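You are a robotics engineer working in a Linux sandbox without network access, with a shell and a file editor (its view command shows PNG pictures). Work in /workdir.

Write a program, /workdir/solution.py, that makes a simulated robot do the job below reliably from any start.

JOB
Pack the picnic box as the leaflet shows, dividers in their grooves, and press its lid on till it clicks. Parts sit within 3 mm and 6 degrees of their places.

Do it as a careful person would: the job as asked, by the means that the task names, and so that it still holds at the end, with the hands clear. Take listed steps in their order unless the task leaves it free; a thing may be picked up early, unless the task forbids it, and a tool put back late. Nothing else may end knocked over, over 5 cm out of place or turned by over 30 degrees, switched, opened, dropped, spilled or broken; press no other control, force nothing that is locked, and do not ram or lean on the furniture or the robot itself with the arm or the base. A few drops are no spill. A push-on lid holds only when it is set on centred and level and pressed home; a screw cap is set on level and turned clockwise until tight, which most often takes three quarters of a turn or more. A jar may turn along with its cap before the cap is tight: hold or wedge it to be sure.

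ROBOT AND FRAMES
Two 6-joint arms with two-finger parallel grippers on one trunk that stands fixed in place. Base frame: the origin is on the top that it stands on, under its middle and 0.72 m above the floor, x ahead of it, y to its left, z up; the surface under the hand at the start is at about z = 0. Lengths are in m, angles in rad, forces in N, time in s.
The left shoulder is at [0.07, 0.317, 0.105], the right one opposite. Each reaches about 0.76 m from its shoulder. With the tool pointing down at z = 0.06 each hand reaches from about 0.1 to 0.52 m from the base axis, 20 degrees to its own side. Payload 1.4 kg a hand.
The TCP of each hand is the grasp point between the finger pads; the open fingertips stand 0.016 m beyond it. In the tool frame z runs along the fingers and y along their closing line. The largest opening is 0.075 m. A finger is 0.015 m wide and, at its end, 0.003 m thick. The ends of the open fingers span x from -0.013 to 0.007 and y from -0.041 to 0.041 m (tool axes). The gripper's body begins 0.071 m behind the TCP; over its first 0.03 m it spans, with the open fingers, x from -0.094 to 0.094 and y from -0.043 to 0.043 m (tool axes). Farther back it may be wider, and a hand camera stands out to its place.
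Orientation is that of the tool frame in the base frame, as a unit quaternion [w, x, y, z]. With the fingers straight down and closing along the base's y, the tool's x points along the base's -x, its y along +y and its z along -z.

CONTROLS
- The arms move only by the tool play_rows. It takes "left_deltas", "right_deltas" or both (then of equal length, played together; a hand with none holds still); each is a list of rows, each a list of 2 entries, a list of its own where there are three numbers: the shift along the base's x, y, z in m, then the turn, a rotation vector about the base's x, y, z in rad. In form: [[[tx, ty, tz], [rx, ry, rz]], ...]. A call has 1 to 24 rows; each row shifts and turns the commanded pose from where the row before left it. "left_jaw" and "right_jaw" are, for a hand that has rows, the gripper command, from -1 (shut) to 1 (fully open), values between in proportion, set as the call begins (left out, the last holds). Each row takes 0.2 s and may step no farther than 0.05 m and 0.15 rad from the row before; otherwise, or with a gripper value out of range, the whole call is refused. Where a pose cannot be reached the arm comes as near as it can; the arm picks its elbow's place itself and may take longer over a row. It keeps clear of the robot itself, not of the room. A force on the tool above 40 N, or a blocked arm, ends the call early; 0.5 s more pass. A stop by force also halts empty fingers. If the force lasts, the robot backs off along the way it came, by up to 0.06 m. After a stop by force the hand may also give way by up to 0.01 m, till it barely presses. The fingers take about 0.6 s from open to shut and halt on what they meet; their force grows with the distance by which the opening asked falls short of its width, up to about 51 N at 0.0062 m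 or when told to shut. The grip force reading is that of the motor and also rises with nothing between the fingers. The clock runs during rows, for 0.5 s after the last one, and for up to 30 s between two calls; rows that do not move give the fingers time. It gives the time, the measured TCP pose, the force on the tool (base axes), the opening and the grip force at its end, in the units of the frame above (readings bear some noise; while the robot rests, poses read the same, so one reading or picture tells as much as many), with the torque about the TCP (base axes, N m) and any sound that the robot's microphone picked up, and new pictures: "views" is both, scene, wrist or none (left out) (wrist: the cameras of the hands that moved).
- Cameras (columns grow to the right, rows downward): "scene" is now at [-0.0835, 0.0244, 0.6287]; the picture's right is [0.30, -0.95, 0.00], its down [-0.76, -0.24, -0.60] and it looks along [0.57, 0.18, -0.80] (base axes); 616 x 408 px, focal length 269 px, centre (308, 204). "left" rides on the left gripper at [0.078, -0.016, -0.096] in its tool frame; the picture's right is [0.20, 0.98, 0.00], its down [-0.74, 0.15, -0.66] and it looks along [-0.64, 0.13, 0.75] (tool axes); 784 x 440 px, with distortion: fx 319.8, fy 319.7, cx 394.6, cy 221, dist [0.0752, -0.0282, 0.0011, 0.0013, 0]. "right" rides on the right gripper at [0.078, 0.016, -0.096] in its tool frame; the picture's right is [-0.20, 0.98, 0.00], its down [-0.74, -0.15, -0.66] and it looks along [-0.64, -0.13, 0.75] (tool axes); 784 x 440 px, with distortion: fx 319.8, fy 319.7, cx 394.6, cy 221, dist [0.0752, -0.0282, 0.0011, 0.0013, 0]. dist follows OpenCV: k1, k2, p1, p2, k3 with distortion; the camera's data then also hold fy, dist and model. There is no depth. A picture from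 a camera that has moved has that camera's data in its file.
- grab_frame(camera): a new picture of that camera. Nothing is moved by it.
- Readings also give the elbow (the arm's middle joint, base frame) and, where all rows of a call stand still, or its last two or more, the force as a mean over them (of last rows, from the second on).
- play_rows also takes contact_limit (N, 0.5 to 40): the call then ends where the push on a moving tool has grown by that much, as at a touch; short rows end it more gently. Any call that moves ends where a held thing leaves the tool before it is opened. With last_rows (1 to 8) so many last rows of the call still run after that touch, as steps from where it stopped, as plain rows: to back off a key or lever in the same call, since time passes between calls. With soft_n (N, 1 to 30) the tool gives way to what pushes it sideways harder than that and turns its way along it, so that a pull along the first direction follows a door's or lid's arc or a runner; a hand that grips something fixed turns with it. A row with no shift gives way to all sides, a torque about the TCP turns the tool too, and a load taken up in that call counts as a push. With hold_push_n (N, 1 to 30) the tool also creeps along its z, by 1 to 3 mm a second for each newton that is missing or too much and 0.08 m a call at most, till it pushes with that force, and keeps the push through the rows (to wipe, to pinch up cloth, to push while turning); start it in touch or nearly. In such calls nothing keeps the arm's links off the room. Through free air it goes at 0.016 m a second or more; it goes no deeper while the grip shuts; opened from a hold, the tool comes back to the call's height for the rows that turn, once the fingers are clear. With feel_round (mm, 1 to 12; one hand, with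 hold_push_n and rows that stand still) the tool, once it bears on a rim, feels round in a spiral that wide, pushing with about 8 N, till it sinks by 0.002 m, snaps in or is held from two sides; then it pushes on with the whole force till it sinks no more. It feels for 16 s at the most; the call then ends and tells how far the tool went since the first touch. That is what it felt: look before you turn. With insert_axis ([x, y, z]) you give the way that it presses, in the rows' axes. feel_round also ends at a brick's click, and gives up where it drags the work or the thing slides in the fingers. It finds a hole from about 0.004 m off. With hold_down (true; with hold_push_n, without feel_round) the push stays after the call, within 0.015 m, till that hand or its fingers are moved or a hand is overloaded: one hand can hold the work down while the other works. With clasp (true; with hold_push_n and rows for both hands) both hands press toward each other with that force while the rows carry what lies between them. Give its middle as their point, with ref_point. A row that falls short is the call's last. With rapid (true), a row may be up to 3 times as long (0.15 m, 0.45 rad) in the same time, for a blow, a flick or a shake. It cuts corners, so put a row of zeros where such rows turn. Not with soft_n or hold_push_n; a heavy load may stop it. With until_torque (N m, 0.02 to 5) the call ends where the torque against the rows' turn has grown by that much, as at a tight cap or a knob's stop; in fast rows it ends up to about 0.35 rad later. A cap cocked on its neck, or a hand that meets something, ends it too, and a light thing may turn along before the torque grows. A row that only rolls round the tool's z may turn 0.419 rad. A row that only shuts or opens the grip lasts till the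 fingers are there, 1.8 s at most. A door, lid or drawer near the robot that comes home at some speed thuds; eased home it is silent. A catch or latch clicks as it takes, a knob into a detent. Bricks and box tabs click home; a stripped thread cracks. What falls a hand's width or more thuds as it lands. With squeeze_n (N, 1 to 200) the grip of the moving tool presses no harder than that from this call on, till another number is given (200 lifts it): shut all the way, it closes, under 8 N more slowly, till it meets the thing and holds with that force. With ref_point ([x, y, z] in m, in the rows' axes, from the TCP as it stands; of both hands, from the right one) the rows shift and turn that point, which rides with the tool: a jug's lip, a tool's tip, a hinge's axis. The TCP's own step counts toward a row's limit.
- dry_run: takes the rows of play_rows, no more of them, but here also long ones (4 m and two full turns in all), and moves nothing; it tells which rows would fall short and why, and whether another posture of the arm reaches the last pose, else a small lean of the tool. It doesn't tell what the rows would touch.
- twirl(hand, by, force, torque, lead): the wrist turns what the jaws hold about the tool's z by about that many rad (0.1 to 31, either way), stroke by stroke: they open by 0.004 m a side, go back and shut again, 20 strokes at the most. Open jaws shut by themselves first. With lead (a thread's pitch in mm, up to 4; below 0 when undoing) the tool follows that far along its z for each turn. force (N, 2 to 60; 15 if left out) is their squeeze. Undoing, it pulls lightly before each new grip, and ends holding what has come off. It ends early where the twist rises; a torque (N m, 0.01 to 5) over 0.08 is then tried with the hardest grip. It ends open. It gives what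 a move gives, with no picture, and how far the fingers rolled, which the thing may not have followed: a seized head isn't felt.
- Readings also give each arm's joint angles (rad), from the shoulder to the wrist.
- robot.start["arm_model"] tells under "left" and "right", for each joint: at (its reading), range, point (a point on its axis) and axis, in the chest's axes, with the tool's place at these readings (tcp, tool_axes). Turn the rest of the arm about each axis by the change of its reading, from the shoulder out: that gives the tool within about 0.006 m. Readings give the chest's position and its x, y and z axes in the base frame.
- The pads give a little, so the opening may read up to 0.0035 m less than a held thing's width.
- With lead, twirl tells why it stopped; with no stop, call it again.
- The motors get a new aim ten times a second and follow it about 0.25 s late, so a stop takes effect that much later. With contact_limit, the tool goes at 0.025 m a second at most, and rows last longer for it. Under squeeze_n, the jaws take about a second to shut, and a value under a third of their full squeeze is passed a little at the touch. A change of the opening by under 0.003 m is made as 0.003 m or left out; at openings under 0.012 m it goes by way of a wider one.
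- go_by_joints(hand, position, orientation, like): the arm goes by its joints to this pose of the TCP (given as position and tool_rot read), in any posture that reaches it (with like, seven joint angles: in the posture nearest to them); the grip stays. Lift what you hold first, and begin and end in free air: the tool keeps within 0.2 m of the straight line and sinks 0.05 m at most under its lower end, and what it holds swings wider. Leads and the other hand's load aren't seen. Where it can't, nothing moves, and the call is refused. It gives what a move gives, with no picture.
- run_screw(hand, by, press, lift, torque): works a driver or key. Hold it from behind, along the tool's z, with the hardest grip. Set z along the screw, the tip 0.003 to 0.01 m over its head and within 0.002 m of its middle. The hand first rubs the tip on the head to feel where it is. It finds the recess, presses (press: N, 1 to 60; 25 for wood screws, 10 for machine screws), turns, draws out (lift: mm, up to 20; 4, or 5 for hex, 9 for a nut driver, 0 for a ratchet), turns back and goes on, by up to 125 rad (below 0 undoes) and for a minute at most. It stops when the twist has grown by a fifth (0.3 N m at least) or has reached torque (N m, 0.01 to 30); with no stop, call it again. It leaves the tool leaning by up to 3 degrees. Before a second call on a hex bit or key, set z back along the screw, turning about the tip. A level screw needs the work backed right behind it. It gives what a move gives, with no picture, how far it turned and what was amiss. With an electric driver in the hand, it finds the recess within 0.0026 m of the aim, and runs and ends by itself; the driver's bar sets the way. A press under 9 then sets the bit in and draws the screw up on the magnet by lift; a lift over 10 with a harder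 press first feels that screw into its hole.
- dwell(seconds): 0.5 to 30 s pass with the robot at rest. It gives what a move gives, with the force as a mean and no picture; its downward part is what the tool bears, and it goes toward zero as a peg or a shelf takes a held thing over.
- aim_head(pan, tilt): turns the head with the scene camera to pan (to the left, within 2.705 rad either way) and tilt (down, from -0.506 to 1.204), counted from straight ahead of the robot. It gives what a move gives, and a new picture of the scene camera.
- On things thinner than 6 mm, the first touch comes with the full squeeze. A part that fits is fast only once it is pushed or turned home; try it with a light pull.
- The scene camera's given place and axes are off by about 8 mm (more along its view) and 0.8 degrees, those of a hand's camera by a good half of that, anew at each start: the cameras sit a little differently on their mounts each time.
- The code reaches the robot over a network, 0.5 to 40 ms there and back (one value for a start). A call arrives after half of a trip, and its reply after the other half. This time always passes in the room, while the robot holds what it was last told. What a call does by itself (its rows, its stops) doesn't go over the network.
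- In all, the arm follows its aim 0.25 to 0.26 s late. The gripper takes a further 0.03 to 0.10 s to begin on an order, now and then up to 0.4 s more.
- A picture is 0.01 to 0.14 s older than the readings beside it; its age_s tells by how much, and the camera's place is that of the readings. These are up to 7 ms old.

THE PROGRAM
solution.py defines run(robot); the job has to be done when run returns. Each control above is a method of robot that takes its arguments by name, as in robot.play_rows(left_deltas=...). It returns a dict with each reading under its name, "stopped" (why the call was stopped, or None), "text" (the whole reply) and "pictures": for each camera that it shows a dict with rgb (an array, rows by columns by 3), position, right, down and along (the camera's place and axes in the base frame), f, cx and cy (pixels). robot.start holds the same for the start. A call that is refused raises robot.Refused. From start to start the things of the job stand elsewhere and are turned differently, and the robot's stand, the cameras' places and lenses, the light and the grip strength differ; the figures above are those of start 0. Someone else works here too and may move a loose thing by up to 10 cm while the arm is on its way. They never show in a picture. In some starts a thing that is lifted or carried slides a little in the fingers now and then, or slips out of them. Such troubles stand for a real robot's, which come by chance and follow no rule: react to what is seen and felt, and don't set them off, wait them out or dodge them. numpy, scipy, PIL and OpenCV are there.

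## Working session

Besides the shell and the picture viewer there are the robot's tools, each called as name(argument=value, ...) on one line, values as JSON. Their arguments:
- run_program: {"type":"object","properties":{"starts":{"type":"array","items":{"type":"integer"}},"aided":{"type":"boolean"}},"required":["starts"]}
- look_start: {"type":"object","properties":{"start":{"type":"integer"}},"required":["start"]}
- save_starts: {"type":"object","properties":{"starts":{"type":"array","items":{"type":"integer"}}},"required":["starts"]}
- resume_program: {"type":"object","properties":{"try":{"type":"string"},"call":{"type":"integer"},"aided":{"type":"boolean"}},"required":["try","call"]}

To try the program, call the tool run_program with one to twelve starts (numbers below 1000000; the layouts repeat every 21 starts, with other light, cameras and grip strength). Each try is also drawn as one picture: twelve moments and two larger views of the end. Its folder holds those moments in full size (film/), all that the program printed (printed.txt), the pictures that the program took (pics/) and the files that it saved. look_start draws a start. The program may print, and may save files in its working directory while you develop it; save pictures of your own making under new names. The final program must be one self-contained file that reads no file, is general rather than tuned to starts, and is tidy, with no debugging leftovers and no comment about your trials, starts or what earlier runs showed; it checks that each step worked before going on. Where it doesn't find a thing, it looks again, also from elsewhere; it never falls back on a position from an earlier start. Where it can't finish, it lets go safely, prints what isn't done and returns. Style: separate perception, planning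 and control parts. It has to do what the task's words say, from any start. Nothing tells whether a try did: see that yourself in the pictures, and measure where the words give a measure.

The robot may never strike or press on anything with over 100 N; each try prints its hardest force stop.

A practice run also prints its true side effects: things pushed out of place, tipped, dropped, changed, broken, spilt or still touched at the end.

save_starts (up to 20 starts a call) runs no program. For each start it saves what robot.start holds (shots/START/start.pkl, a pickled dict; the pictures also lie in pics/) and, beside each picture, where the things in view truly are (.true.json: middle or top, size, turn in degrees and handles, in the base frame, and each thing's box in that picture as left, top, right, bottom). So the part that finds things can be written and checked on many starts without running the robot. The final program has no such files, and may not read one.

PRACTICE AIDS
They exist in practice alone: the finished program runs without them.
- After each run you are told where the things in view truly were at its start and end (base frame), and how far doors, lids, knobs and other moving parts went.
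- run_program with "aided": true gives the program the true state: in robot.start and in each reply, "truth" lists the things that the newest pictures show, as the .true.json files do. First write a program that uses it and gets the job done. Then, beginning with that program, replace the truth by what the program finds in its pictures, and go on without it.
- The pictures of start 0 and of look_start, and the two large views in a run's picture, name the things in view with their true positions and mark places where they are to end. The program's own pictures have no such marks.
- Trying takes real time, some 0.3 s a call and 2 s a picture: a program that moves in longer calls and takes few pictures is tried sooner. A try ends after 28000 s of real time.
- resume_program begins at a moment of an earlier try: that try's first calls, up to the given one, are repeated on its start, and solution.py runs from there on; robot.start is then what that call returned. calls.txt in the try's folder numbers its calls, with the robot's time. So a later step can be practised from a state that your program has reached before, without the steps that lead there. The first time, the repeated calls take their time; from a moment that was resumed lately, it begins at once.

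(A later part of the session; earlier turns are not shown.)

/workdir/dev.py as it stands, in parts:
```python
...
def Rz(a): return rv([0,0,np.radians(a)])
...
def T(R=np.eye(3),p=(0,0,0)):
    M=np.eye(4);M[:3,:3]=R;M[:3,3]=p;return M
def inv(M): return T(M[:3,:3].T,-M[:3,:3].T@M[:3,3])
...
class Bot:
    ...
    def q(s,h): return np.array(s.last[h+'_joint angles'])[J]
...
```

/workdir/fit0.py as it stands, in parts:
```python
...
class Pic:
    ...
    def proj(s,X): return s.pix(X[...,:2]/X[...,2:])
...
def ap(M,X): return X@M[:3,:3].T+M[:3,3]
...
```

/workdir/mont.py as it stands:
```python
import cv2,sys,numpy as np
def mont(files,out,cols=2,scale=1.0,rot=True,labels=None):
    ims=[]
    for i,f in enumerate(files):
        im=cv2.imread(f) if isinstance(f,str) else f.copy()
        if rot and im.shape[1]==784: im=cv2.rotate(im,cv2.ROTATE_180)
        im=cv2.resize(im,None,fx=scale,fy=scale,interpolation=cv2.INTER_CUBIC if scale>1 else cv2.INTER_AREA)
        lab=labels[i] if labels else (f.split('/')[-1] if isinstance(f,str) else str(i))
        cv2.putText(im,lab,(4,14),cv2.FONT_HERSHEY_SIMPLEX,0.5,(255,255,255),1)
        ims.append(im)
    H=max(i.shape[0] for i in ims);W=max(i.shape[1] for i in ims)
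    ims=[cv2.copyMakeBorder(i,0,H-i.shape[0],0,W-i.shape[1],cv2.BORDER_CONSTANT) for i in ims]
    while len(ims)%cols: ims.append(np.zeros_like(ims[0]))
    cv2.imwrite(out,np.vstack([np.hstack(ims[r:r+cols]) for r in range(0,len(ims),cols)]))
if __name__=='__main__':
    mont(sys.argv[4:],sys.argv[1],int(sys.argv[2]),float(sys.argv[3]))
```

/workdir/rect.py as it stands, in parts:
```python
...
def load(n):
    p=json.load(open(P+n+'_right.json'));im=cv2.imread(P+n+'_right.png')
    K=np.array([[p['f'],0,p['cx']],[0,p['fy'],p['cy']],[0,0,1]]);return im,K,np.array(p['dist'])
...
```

View /workdir/v/a.png

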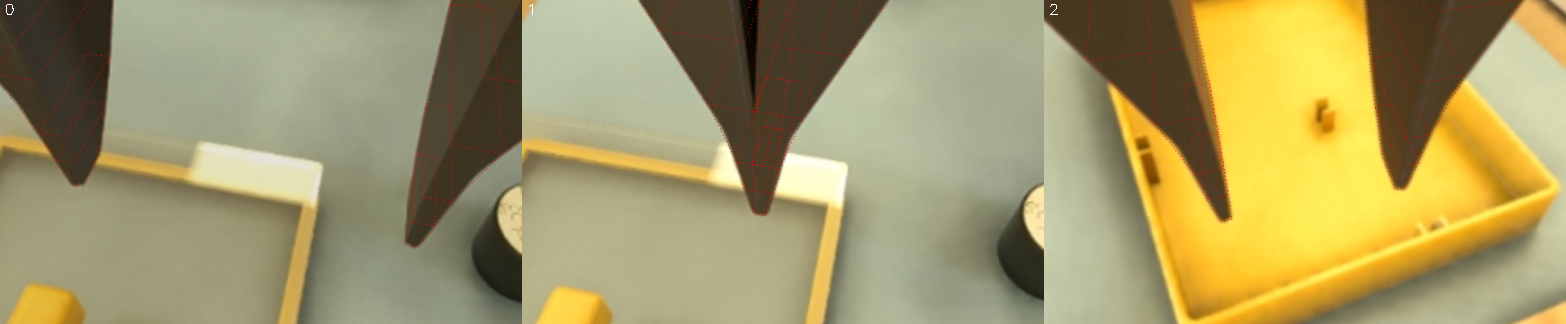

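```bash
cd /workdir
python3 - <<'E'
from fit0 import *
from mont import mont
log=pickle.load(open('runs/006_start26/log.pkl','rb'));l7=pickle.load(open('runs/007_start17/log.pkl','rb'))
g=lambda L,i,c:cv2.rotate(cv2.cvtColor(L[i]['pictures'][c]['rgb'],cv2.COLOR_RGB2BGR),cv2.ROTATE_180)
z=lambda im,s:cv2.resize(im,None,fx=s,fy=s,interpolation=cv2.INTER_CUBIC)
en=lambda im:np.clip((im.astype('f4')-cv2.GaussianBlur(im,(0,0),12))*1.2+im,0,255).astype('u1')
mont([z(en(g(log,38,'left'))[230:440,440:700],3),z(en(g(log,36,'left'))[290:440,130:325],4),z(en(g(log,12,'right'))[300:430,150:365],3.6),z(en(g(l7,31,'right'))[215:345,230:445],3.6)],'v/a.png',2,1)
E
```

```text
(no output)
```

View /workdir/v/a.png

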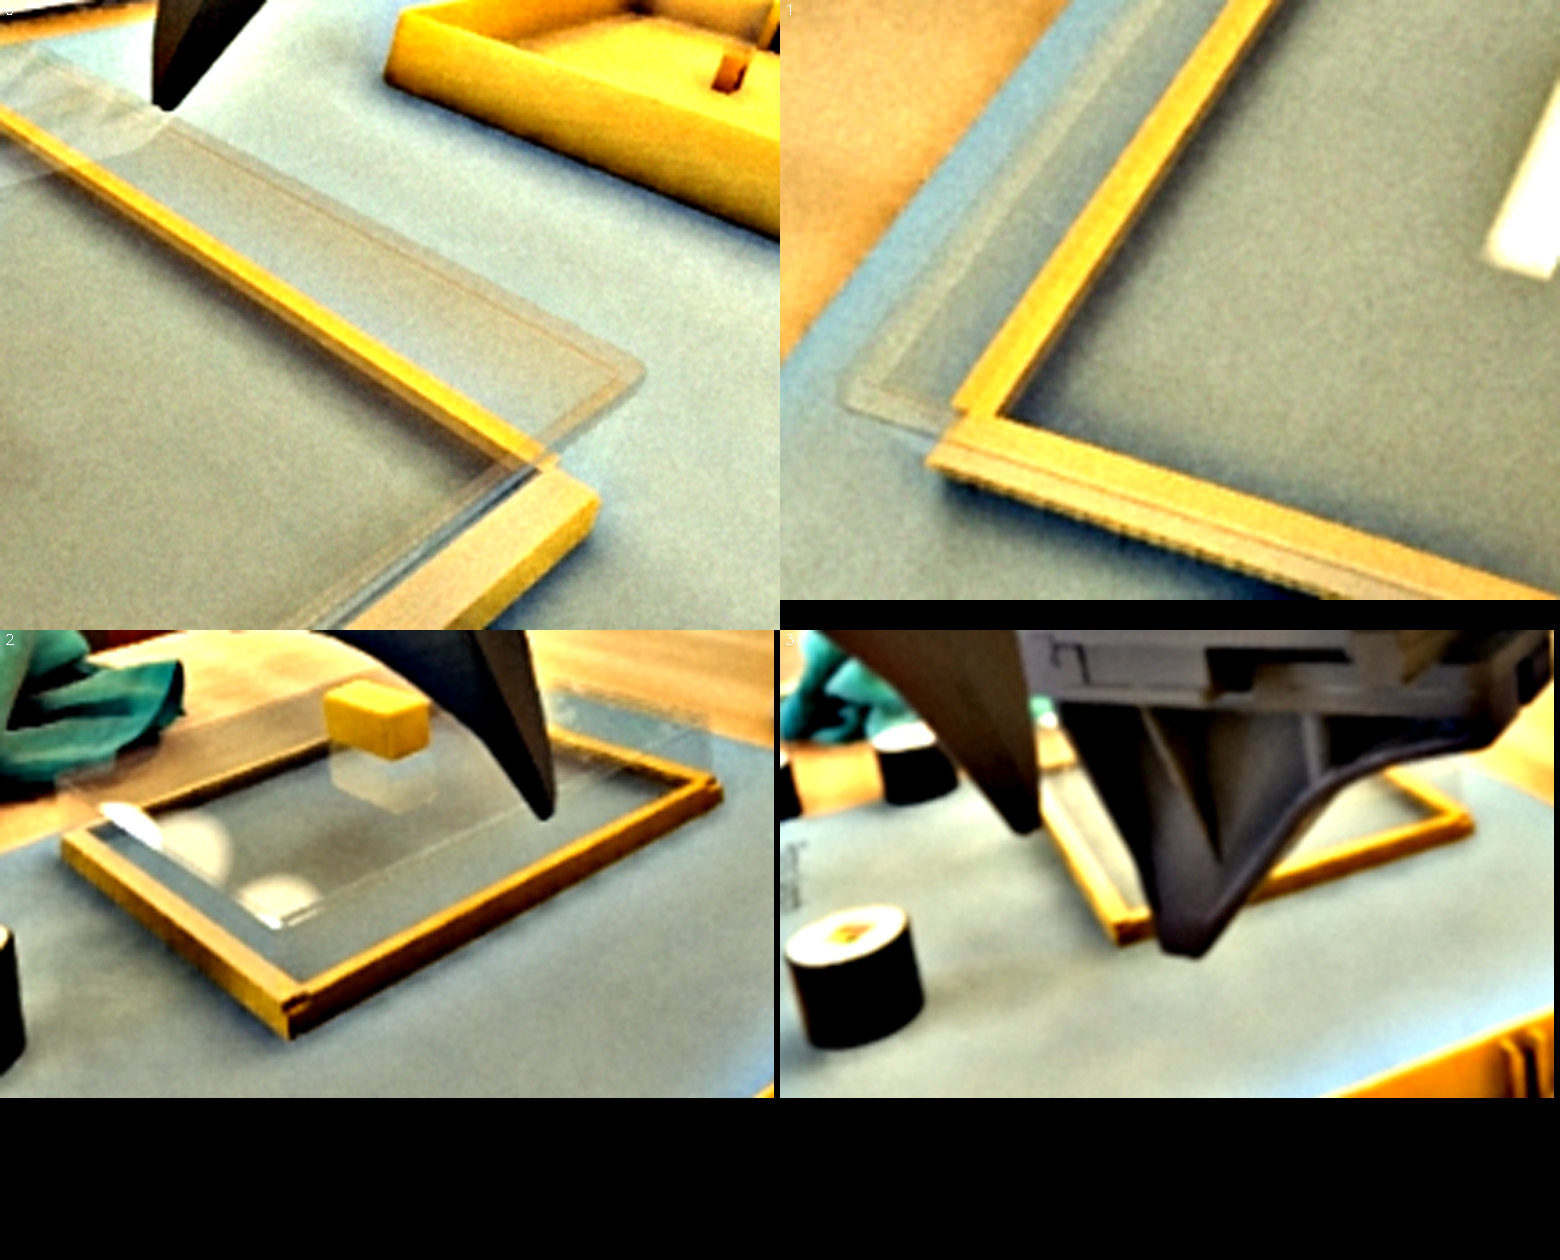

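```bash
cd /workdir; cat > col.py <<'E'
from fit0 import *
import glob,collections
from mont import mont
np.set_printoptions(linewidth=200,suppress=True)
rows=[];S=collections.defaultdict(list)
for d in sorted(glob.glob('shots/*'),key=lambda s:int(s[6:])):
    st=pickle.load(open(d+'/start.pkl','rb'));straight=st['left_position'][0]>.3
    B=T(Rz(-90),[.35,-.03,0]) if straight else T(Rz(-135),[.438,.297,0])
    p=st['pictures']['scene'];pic=Pic(p)
    def at(X):
        uv=pic.proj(ap(inv(pic.T)@B,np.array(X,float))).astype('f4')
        return np.median(cv2.remap(pic.rgb,uv[None,:,0],uv[None,:,1],cv2.INTER_LINEAR)[0],0)
    mat=at([[u,v,.006] for u in(-.13,-.1,-.07,0,.1) for v in(-.12,-.1)])
    c=dict(mat=mat,wood=at([[u,-.2,0] for u in np.linspace(-.1,.3,9)]),box=at([[.072+u,.01+v,.009] for u in(-.04,0,.04) for v in(-.03,.03)]),rack=at([[.295+u,.075,.018] for u in(-.08,-.07,.07,.08)]),leaf=at([[u,.2,.035] for u in np.linspace(-.19,.19,15)]))
    for th in json.load(open(d+'/pics/000_scene.true.json'))['things']:
        l,t,r,b=th['box'];px=pic.rgb[t:b+1,l:r+1].reshape(-1,3);n=th['name']
        if n in('rice cake','fluted cup','omelette slice'):
            m=np.median(pic.rgb[(t+b)//2-1:(t+b)//2+2,(l+r)//2-1:(l+r)//2+2].reshape(-1,3),0)
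            if n=='rice cake': n='pink' if m[0]>m[1]*1.15 else 'lime'
            if n=='fluted cup': n='red' if m[0]>m[2]*1.5 else 'blue'
            c[n]=m
        if n=='long divider': c['green']=np.median(px[np.argsort(px[:,0]/px[:,1].clip(1)+px[:,2]/px[:,1].clip(1))[:60]],0)
        if n=='short divider': c['orange']=np.median(px[np.argsort(px[:,1]/px[:,0].clip(1))[:25]],0)
        if n=='seaweed rice roll': c['nori']=np.median(px[np.argsort(px.sum(1))[:25]],0);c['rice']=np.median(px[np.argsort(-px.sum(1))[:15]],0)
    for k,v in c.items(): S[k].append(np.r_[v,v/mat*[150,160,160]])
def hsv(a): return cv2.cvtColor((a[None]/255).astype('f4'),cv2.COLOR_RGB2HSV)[0]
for k,v in S.items():
    v=np.array(v);o=''
    for a in(v[:,:3],v[:,3:]):
        h=hsv(a);h[:,0]=(h[:,0]+60)%360-60;q=np.percentile(h,[3,50,97],axis=0)
        o+=f" H{q[:,0].round(0)} S{q[:,1].round(2)} V{q[:,2].round(2)} |"
    print(k[:8].ljust(8),o)
E
python3 col.py; python3 - <<'E'
from mont import mont
mont([f'shots/{i}/pics/000_{c}.png' for i,c in [(0,'left'),(1,'left'),(2,'left'),(8,'left'),(9,'left'),(13,'left'),(15,'left'),(19,'left'),(5,'right'),(10,'right'),(31,'right'),(38,'right'),(47,'left'),(52,'right'),(59,'left'),(29,'right')]],'v/a.png',4,.5)
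E
```

```text
Traceback (most recent call last):
  File "/workdir/col.py", line 16, in <module>
    l,t,r,b=th['box'];px=pic.rgb[t:b+1,l:r+1].reshape(-1,3);n=th['name']
            ~~^^^^^^^
KeyError: 'box'
```

View /workdir/v/a.png

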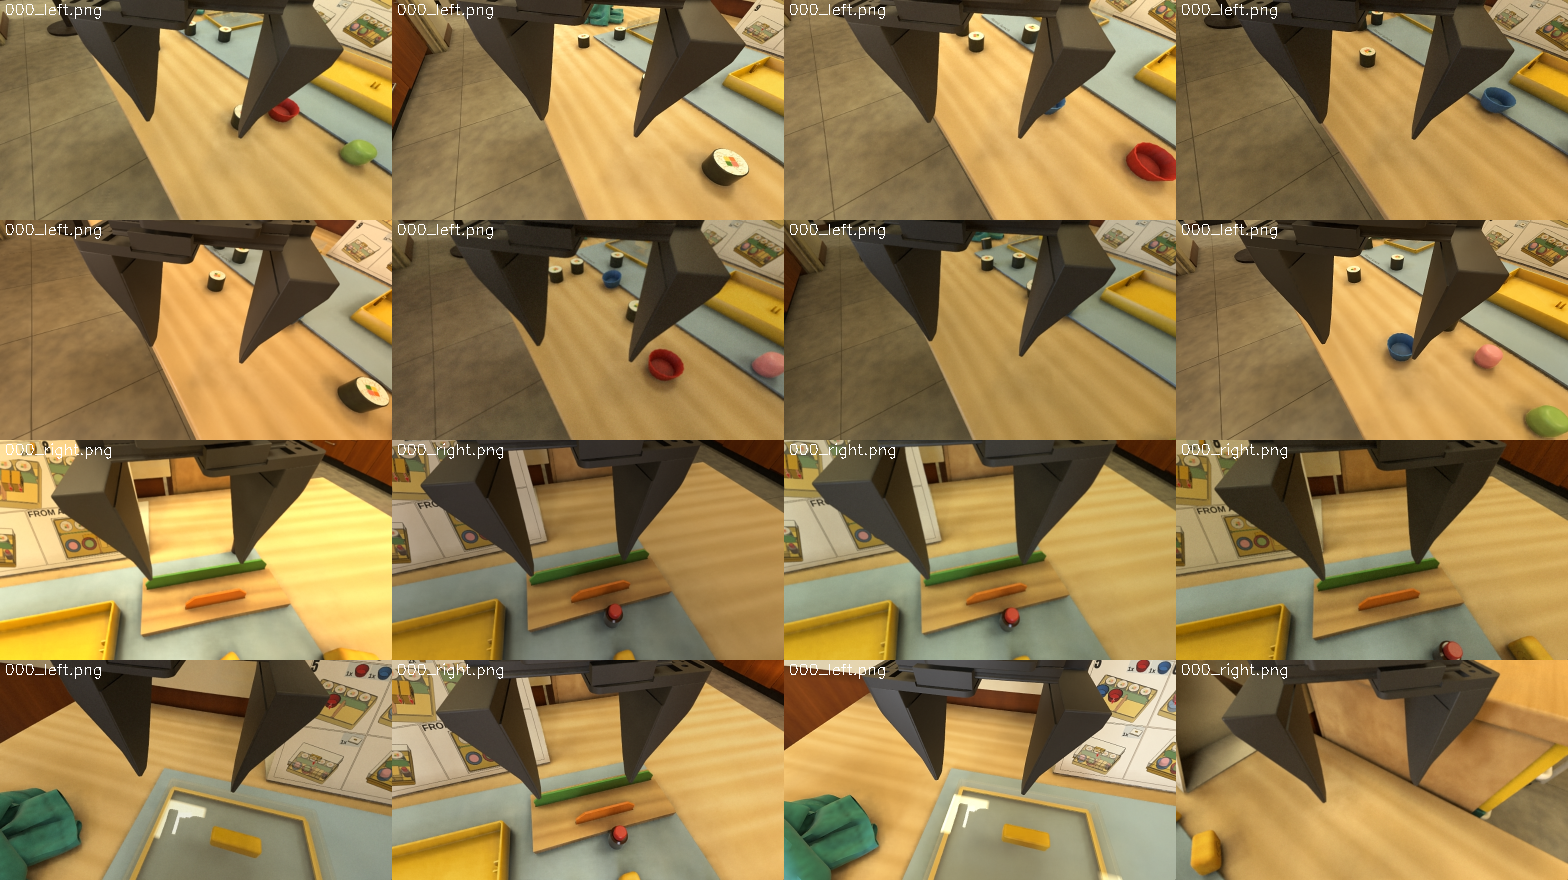

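```bash
cd /workdir && ls && cat dev.py && cat fit0.py && cat mont.py
```

```text
__pycache__
ba0.py
col.py
dev.py
fing.py
fit0.py
mont.py
pics
rect.py
runs
shots
solution.py
start0
v
import numpy as np, time, pickle, cv2, json
from scipy.spatial.transform import Rotation as Rot
def q2R(q): return Rot.from_quat([q[1],q[2],q[3],q[0]]).as_matrix()
def rv(w): return cv2.Rodrigues(np.asarray(w,float))[0]
def lg(R): return Rot.from_matrix(R).as_rotvec()
DOWN=np.diag([-1.,1,-1])
def Rz(a): return rv([0,0,np.radians(a)])
def Ry(a): return rv([0,np.radians(a),0])
def Rx(a): return rv([np.radians(a),0,0])
def T(R=np.eye(3),p=(0,0,0)):
    M=np.eye(4);M[:3,:3]=R;M[:3,3]=p;return M
def inv(M): return T(M[:3,:3].T,-M[:3,:3].T@M[:3,3])
J=[0,1,3,4,5,6]
class Kin:
    def __init__(s,m,chest=(0,0,0.105)):
        s.q0=np.array(m['at'])[J]; s.rng=np.array(m['range'])[J]
        s.pt=np.array(m['point'])[J]+chest; s.ax=np.array(m['axis'])[J]; s.ax/=np.linalg.norm(s.ax,axis=1)[:,None]
        U,_,V=np.linalg.svd(np.array(m['tool_axes']).T)
        s.M=T(U@V,np.array(m['tcp'])+chest)
    def fk(s,q,full=False):
        A=np.eye(4);pts=[];axs=[]
        for i in range(6):
            pts.append(A[:3,:3]@s.pt[i]+A[:3,3]);axs.append(A[:3,:3]@s.ax[i])
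            R=rv(s.ax[i]*(q[i]-s.q0[i])); A=A@T(R,s.pt[i]-R@s.pt[i])
        A=A@s.M
        return (A,np.array(pts),np.array(axs)) if full else A
    def ik(s,M,q=None):
        q=s.q0.copy() if q is None else q.copy()
        for it in range(100):
            A,p,a=s.fk(q,True)
            e=np.r_[M[:3,3]-A[:3,3],0.2*lg(M[:3,:3]@A[:3,:3].T)]
            if np.linalg.norm(e)<1e-5: return q
            Jm=np.vstack([np.cross(a,A[:3,3]-p).T,0.2*a.T])
            d=np.linalg.solve(Jm.T@Jm+1e-5*np.eye(6),Jm.T@e)
            q=np.clip(q+d*min(1,0.3/np.abs(d).max()),s.rng[:,0]+0.03,s.rng[:,1]-0.03)
        return None
class Bot:
    def __init__(s,robot):
        s.r=robot; st=robot.start; s.last=st; s.log=[st]
        s.kin={h:Kin(st['arm_model'][h]) for h in('left','right')}
        s.cmd={h:s.pose(h) for h in s.kin}
    def pose(s,h): return T(q2R(s.last[h+'_tool_rot']),s.last[h+'_position'])
    def q(s,h): return np.array(s.last[h+'_joint angles'])[J]
    def go(s,h,p,R,views='wrist',jaw=None,still=2,quiet=False,**kw):
        M=T(R,p);k=s.kin[h]
        qa=k.ik(s.cmd[h],s.q(h)); qb=k.ik(M,s.q(h))
        if qa is None: qa=s.q(h)
        if qb is None: print('unreachable',p); return None
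        for n in range(1,100):
            Ms=[s.cmd[h]]+[k.fk(qa+(qb-qa)*i/n) for i in range(1,n)]+[M]
            rows=[[list(b[:3,3]-a[:3,3]),list(lg(b[:3,:3]@a[:3,:3].T))] for a,b in zip(Ms,Ms[1:])]
            if max(np.linalg.norm(r[0]) for r in rows)<0.035 and max(np.linalg.norm(r[1]) for r in rows)<0.14: break
        rows+=[[[0,0,0],[0,0,0]]]*still
        if jaw is not None: kw[h+'_jaw']=jaw
        while rows:
            r=s.r.play_rows(**{h+'_deltas':rows[:24]},views=views if len(rows)<=24 else 'none',**kw); rows=rows[24:]
        s.last=r; s.cmd[h]=M; r['cmd']=M; r['hand']=h; s.log.append(r)
        A=s.pose(h)
        bad=[k_+':'+str(v) for k_,v in r.items() if 'hand ' in k_]
        if bad or r['stopped']: s.cmd[h]=A
        if not quiet or bad: print(h,np.round(p,4),'err',np.round((A[:3,3]-p)*1000,1),np.round(np.degrees(lg(A[:3,:3]@R.T)),2),r['stopped'],r['clock'],r[h+'_wrist_force'],bad)
        return r
    def save(s): pickle.dump(s.log,open('log.pkl','wb'))
def ray(p,uv):
    K=np.array([[p['f'],0,p['cx']],[0,p.get('fy',p['f']),p['cy']],[0,0,1]])
    x=cv2.undistortPoints(np.array(uv,float).reshape(-1,1,2),K,np.array(p.get('dist',np.zeros(5)),float)).reshape(-1,2)
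    return np.c_[x,np.ones(len(x))]@np.array([p['right'],p['down'],p['along']])
def onz(p,uv,z):
    d=ray(p,uv); return p['position']+d*((z-p['position'][2])/d[:,2])[:,None]
from dev import *
from scipy.optimize import least_squares
def rrect(a,b,r,z,n=5):
    t=np.linspace(0,np.pi/2,n);o=[]
    for k,(sx,sy) in enumerate([(1,1),(-1,1),(-1,-1),(1,-1)]):
        o.append(np.c_[sx*(a-r)+r*np.cos(t+k*np.pi/2),sy*(b-r)+r*np.sin(t+k*np.pi/2),0*t+z])
    return np.vstack(o)
def rbox(a,b,r,z0,z1,e0,e1):
    o=[]
    for t in np.linspace(0,np.pi/2,4):
        d=e0*(1-np.cos(t));o.append(rrect(a-d,b-d,max(r-d,1e-4),z0+e0*(1-np.sin(t))))
        d=e1*(1-np.cos(t));o.append(rrect(a-d,b-d,max(r-d,1e-4),z1-e1*(1-np.sin(t))))
    return np.vstack(o)
class Pic:
    def __init__(s,p):
        s.rgb=p['rgb'].astype('f4'); s.f=np.array([p['f'],p.get('fy',p['f'])]); s.c=np.array([p['cx'],p['cy']]); s.d=np.array(p.get('dist',np.zeros(5)))
        U,_,V=np.linalg.svd(np.array([p['right'],p['down'],p['along']]).T); s.T=T(U@V,p['position'])
    def pix(s,x):
        k1,k2,p1,p2,k3=s.d; r2=np.minimum((x**2).sum(-1),2.5); a,b=x[...,0],x[...,1]
        g=1+r2*(k1+r2*(k2+r2*k3))
        return np.stack([a*g+2*p1*a*b+p2*(r2+2*a*a),b*g+p1*(r2+2*b*b)+2*p2*a*b],-1)*s.f+s.c+OFF
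    def proj(s,X): return s.pix(X[...,:2]/X[...,2:])
OFF=0.0
def ap(M,X): return X@M[:3,:3].T+M[:3,3]
def contour(pic,V,M,step=6):
    X=ap(M,V);ok=X[:,2]>0.01;V=V[ok];X=X[ok];x=X[:,:2]/X[:,2:]
    h=cv2.convexHull(x.astype('f4'),returnPoints=False).ravel();h=np.r_[h,h[0]]
    L=np.r_[0,np.cumsum(np.linalg.norm(np.diff(x[h],axis=0),axis=1))]*pic.f[0]
    s=np.arange(0,L[-1],step);i=np.searchsorted(L,s,'right')-1;t=((s-L[i])/(L[i+1]-L[i]))[:,None]
    a,b=h[i],h[i+1];w=t/X[b,2:]/((1-t)/X[a,2:]+t/X[b,2:])
    P=V[a]*(1-w)+V[b]*w; xs=x[a]*(1-t)+x[b]*t; d=x[b]-x[a]; d/=np.linalg.norm(d,axis=1)[:,None]
    uv=pic.pix(xs);d=pic.pix(xs+1e-3*d)-uv;n=np.c_[d[:,1],-d[:,0]];n/=np.linalg.norm(n,axis=1)[:,None]
    H,W=pic.rgb.shape[:2];ok=(uv[:,0]>4)&(uv[:,0]<W-5)&(uv[:,1]>4)&(uv[:,1]<H-5)&((xs**2).sum(1)<2.2)
    return P[ok],uv[ok],n[ok]
def sample(im,uv,n,s):
    q=(uv[:,None]+n[:,None]*s[None,:,None]).astype('f4')
    return cv2.remap(im,q[...,0],q[...,1],cv2.INTER_LINEAR,borderMode=cv2.BORDER_REPLICATE)
def measure(pic,uv,n,L):
    c=pic.rgb; y=(c[...,0]-c[...,2])/(c.max(2)+10); dark=cv2.dilate((c.max(2)<125).astype('f4'),np.ones((3,3)))
    s=np.arange(-L-3,L+3.01,0.5);pr=sample(y,uv,n,s);dk=sample(dark,uv,n,s)
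    k=5;sc=(pr[:,:-2*k]-pr[:,2*k:])*(pr[:,:-2*k]>0.45)*(pr[:,2*k:]<0.3)*(dk[:,:-2*k]+dk[:,2*k:]==0)
    ss=s[k:-k];j=np.argmax(sc*(1-0.3*(ss/L)**2),1);e=ss[j];ok=sc[np.arange(len(j)),j]>0.25
    for it in range(2):
        s=np.arange(-2.5,2.51,0.5);pr=sample(c[...,2].copy(),uv+n*e[:,None],n,s)
        g=np.clip(np.diff(pr,axis=1),0,None);g=np.clip(g-0.3*g.max(1,keepdims=True),0,None)+1e-6;e=e+(g*(s[:-1]+.25)).sum(1)/g.sum(1)
    return uv+n*e[:,None],ok
def step(x): return T(rv(x[3:]),x[:3])
def fitbox(pic,V,M):
    for L in(40,25,12,6,4,3):
        P,uv,n=contour(pic,V,M);q,ok=measure(pic,uv,n,L);P,q,n=P[ok],q[ok],n[ok]
        f=lambda x:np.r_[((pic.proj(ap(M@step(x),P))-q)*n).sum(1),x*(30 if L>20 else 1)]
        r=least_squares(f,np.zeros(6),loss='cauchy',f_scale=L/8,x_scale=[1e-3]*3+[1e-2]*3);M=M@step(r.x)
    return M,r.fun[:-6],q,np.sqrt(np.diag(np.linalg.inv(r.jac.T@r.jac)))*0.3,(P,q,n)
BOX=rbox(.095,.069,.005,0,.026,.001,.001)
if __name__=='__main__':
    from mont import mont
    log=pickle.load(open('runs/005_start5/log.pkl','rb'));B=T(Rz(-90),[.36,-.102,.006]);ims=[];out=[]
    for r in log[12:]:
        if not r['pictures']: continue
        pic=Pic(r['pictures']['right']);M,res,q,sd,ms=fitbox(pic,BOX,inv(pic.T)@B)
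        C=B@inv(M);A=T(q2R(r['right_tool_rot']),r['right_position']);At=C@inv(pic.T)@A
        print(len(res),round(np.median(abs(res)),2),'cam',np.round((C[:3,3]-pic.T[:3,3])*1e3,1),'tcp',np.round((At[:3,3]-A[:3,3])*1e3,1),'rot',np.round(np.degrees(lg(C[:3,:3]@pic.T[:3,:3].T)),2),'sd',(sd[:3]*1e3).round(1),np.degrees(sd[3:]).round(2),np.round(np.array(r['right_joint angles'])[J],2))
        im=cv2.cvtColor(r['pictures']['right']['rgb'],cv2.COLOR_RGB2BGR)
        for u in contour(pic,BOX,M,3)[1]: cv2.circle(im,(int(u[0]),int(u[1])),0,(255,0,0))
        for u in q: cv2.circle(im,(int(u[0]),int(u[1])),1,(0,0,255))
        ims.append(im);out.append((r,M,ms))
    mont(ims[:6],'v/a.png',2,1); pickle.dump(out,open('v/cal5.pkl','wb'))
import cv2,sys,numpy as np
def mont(files,out,cols=2,scale=1.0,rot=True,labels=None):
    ims=[]
    for i,f in enumerate(files):
        im=cv2.imread(f) if isinstance(f,str) else f.copy()
        if rot and im.shape[1]==784: im=cv2.rotate(im,cv2.ROTATE_180)
        im=cv2.resize(im,None,fx=scale,fy=scale,interpolation=cv2.INTER_CUBIC if scale>1 else cv2.INTER_AREA)
        lab=labels[i] if labels else (f.split('/')[-1] if isinstance(f,str) else str(i))
        cv2.putText(im,lab,(4,14),cv2.FONT_HERSHEY_SIMPLEX,0.5,(255,255,255),1)
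        ims.append(im)
    H=max(i.shape[0] for i in ims);W=max(i.shape[1] for i in ims)
    ims=[cv2.copyMakeBorder(i,0,H-i.shape[0],0,W-i.shape[1],cv2.BORDER_CONSTANT) for i in ims]
    while len(ims)%cols: ims.append(np.zeros_like(ims[0]))
    cv2.imwrite(out,np.vstack([np.hstack(ims[r:r+cols]) for r in range(0,len(ims),cols)]))
if __name__=='__main__':
    mont(sys.argv[4:],sys.argv[1],int(sys.argv[2]),float(sys.argv[3]))
```

```bash
cd /workdir && cat shots/0/pics/000_scene.true.json | python3 -m json.tool --compact | cut -c1-6000; ls runs; ls runs/006_start26 | head -30; cat ba0.py
```

```text
{"time_s":0.0,"things":[{"name":"seaweed rice roll","centre":[0.581,0.628,0.021],"size":[0.036,0.036,0.03],"yaw":-61.0,"tilt":0,"foot_top_z":[0.006,0.036],"box":[200,120,213,132]},{"name":"long divider","centre":[0.297,0.021,0.026],"size":[0.183,0.003,0.034],"yaw":-135.0,"tilt":0,"foot_top_z":[0.009,0.043],"box":[336,207,376,263]},{"name":"short divider","centre":[0.269,0.049,0.026],"size":[0.082,0.003,0.034],"yaw":-135.0,"tilt":0,"foot_top_z":[0.009,0.043],"box":[333,226,351,254]},{"name":"sauce bottle","centre":[0.186,0.083,0.026],"size":[0.021,0.021,0.039],"yaw":171.0,"tilt":0,"foot_top_z":[0.006,0.045],"box":[316,258,325,271]},{"name":"seaweed rice roll","centre":[0.475,0.709,0.015],"size":[0.036,0.036,0.03],"yaw":137.0,"tilt":0,"foot_top_z":[0.0,0.03],"box":[164,135,178,148]},{"name":"seaweed rice roll","centre":[0.559,0.523,0.021],"size":[0.036,0.036,0.03],"yaw":-31.0,"tilt":0,"foot_top_z":[0.006,0.036],"box":[223,129,236,142]},{"name":"seaweed rice roll","centre":[0.259,0.474,0.015],"size":[0.036,0.036,0.03],"yaw":163.0,"tilt":0,"foot_top_z":[0.0,0.03],"box":[189,197,205,213]},{"name":"fluted cup","centre":[0.466,0.401,0.017],"size":[0.047,0.045,0.023],"yaw":26.0,"tilt":0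,"foot_top_z":[0.006,0.029],"box":[242,154,257,168]},{"name":"rice cake","centre":[0.087,0.117,0.022],"size":[0.03,0.03,0.031],"yaw":-107.0,"tilt":0,"foot_top_z":[0.006,0.037],"box":[287,292,301,308]},{"name":"fluted cup","centre":[0.293,0.407,0.011],"size":[0.047,0.045,0.023],"yaw":-159.0,"tilt":0,"foot_top_z":[0.0,0.023],"box":[214,194,231,210]},{"name":"rice cake","centre":[0.226,0.321,0.016],"size":[0.03,0.03,0.031],"yaw":-31.0,"tilt":0,"foot_top_z":[0.0,0.031],"box":[234,221,246,235]},{"name":"omelette slice","centre":[0.365,-0.004,0.019],"size":[0.019,0.042,0.029],"yaw":5.0,"tilt":12,"foot_top_z":[0.0,0.037],"box":[360,210,377,223]},{"name":"omelette slice","centre":[0.155,-0.021,0.01],"size":[0.019,0.042,0.029],"yaw":-142.0,"tilt":90,"foot_top_z":[0.0,0.019],"box":[349,282,370,300]},{"name":"snap lid","centre":[0.728,0.484,0.031],"size":[0.197,0.145,0.049],"yaw":-54.0,"tilt":0,"foot_top_z":[0.006,0.055],"box":[230,92,289,130]},{"name":"flags drawer","centre":[0.437,-0.414,0.042],"handles":[[0.337,-0.513,0.055]],"moves":"slides","axis":[-0.71,-0.71,0.0],"now":0.0,"shut_open":[0.0,0.22],"box":[531,255,604,286]},{"name":"candles drawer","centre":[0.437,-0.414,-0.098],"handles":[[0.337,-0.513,-0.085]],"moves":"slides","axis":[-0.71,-0.71,0.0],"now":0.0,"shut_open":[0.0,0.22],"box":[525,279,559,300]}]}
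002_start1
004_start5
005_start5
006_start26
007_start17
calls.txt
film
film.png
log.pkl
pics
printed.txt
solution.py
from fit0 import *
np.set_printoptions(linewidth=200,suppress=True)
MT=T(rv(np.radians([-29.54,-36.27,96.82])),[.0783,.016,-.0962])
def skew(v): return np.array([[0,-v[2],v[1]],[v[2],0,-v[0]],[-v[1],v[0],0]])
def obs(r,h,k,B,M,ms,MT):
    pic=Pic(r['pictures'][h]);P,q,n=ms;C=B@inv(M);A=pic.T@inv(MT);At=C@inv(MT)
    y=np.r_[At[:3,3]-A[:3,3],lg(At[:3,:3]@A[:3,:3].T)]
    def f(d): 
        A2=T(rv(d[3:])@At[:3,:3],At[:3,3]+d[:3]);return ((pic.proj(ap(inv(A2@MT)@B,P))-q)*n).sum(1)
    r0=f(np.zeros(6));Jm=np.array([(f(e*1e-5)-r0)/1e-5 for e in np.eye(6)]).T[abs(r0)<.6]
    S=np.linalg.inv(Jm.T@Jm)*.5**2
    qq=np.array(r[h+'_joint angles'])[J];F,p,a=k.fk(qq,True);R=A[:3,:3]
    Jq=np.vstack([np.cross(a,F[:3,3]-p).T,a.T]);Z=np.zeros((3,3))
    Jt=np.block([[R,Z],[Z,R]]);Jc=np.block([[R,-skew(A[:3,3]-pic.T[:3,3])@R],[Z,R]])
    coms=[(p[1]+p[2])/2,(p[2]+p[3])/2,p[3],p[4]*.6+F[:3,3]*.4];ms_=[1.2,1.0,.4,1.2];first=[1,2,3,5]
    tau=np.array([sum(m*np.cross(c-p[j],[0,0,-9.8])@a[j] for c,m,fj in zip(coms,ms_,first) if j<=fj) for j in range(6)])
    return dict(y=y,S=S,j=Jq,t=Jt,c=Jc,w=np.eye(6),g=Jq*tau,tau=tau,q=qq,A=A)
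pri=dict(j=np.ones(6)*.05,t=np.r_[[.01]*3,[.05]*3],w=np.r_[[.01]*3,[.05]*3],c=np.r_[[.003]*3,[.006]*3],g=np.ones(6)*.01)
def solve(O,kind,bl=.002,show=False):
    P=np.concatenate([pri[c] for c in kind]);H=np.diag(1/P**2);g=0;ll=0
    for o in O:
        o['X']=np.hstack([o[c] for c in kind]);o['W']=np.linalg.inv(o['S']+o['j']@o['j'].T*bl**2+np.diag(np.r_[[.0003]*3,[.001]*3]**2))
        H=H+o['X'].T@o['W']@o['X'];g=g+o['X'].T@o['W']@o['y']
    x=np.linalg.solve(H,g);res=np.array([o['y']-o['X']@x for o in O]);chi=sum(r@o['W']@r for r,o in zip(res,O))+(x**2/P**2).sum()
    print(kind,'chi',round(chi,1),'ev',round(chi+np.linalg.slogdet(H*P*P[:,None])[1],1),'rms',(np.sqrt((res[:,:3]**2).mean(0))*1e3).round(2),np.degrees(np.sqrt((res[:,3:]**2).mean(0))).round(2))
    for i,c in enumerate(kind):
        v=x[6*i:6*i+6];print('    ',c,np.degrees(v).round(2) if c in 'jg' else ((v[:3]*1e3).round(1),np.degrees(v[3:]).round(2)))
    if show:
        for r,o in zip(res,O): print((r[:3]*1e3).round(1),np.degrees(r[3:]).round(2),'dq',np.degrees(np.linalg.solve(o['j'].T@o['W']@o['j']+np.eye(6)/.01**2,o['j'].T@o['W']@r)).round(2),o['q'].round(2))
if __name__=='__main__':
    out=pickle.load(open('v/cal5.pkl','rb'));out=[o for i,o in enumerate(out[:15]) if i not in(10,11)]
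    log=pickle.load(open('runs/004_start5/log.pkl','rb'));B=T(Rz(-90),[.36,-.102,.006])
    for r in log[1:3]:
        pic=Pic(r['pictures']['right']);M,res,q,sd,ms=fitbox(pic,BOX,inv(pic.T)@B);out.append((r,M,ms))
    st=pickle.load(open('shots/5/start.pkl','rb'));k=Kin(st['arm_model']['right'])
    O=[obs(r,'right',k,B,M,ms,MT) for r,M,ms in out]
    for kind in['jc','tc','wc','jtc','jwc','jgc','jgwc']: solve(O,kind,show=kind=='jgc')
```

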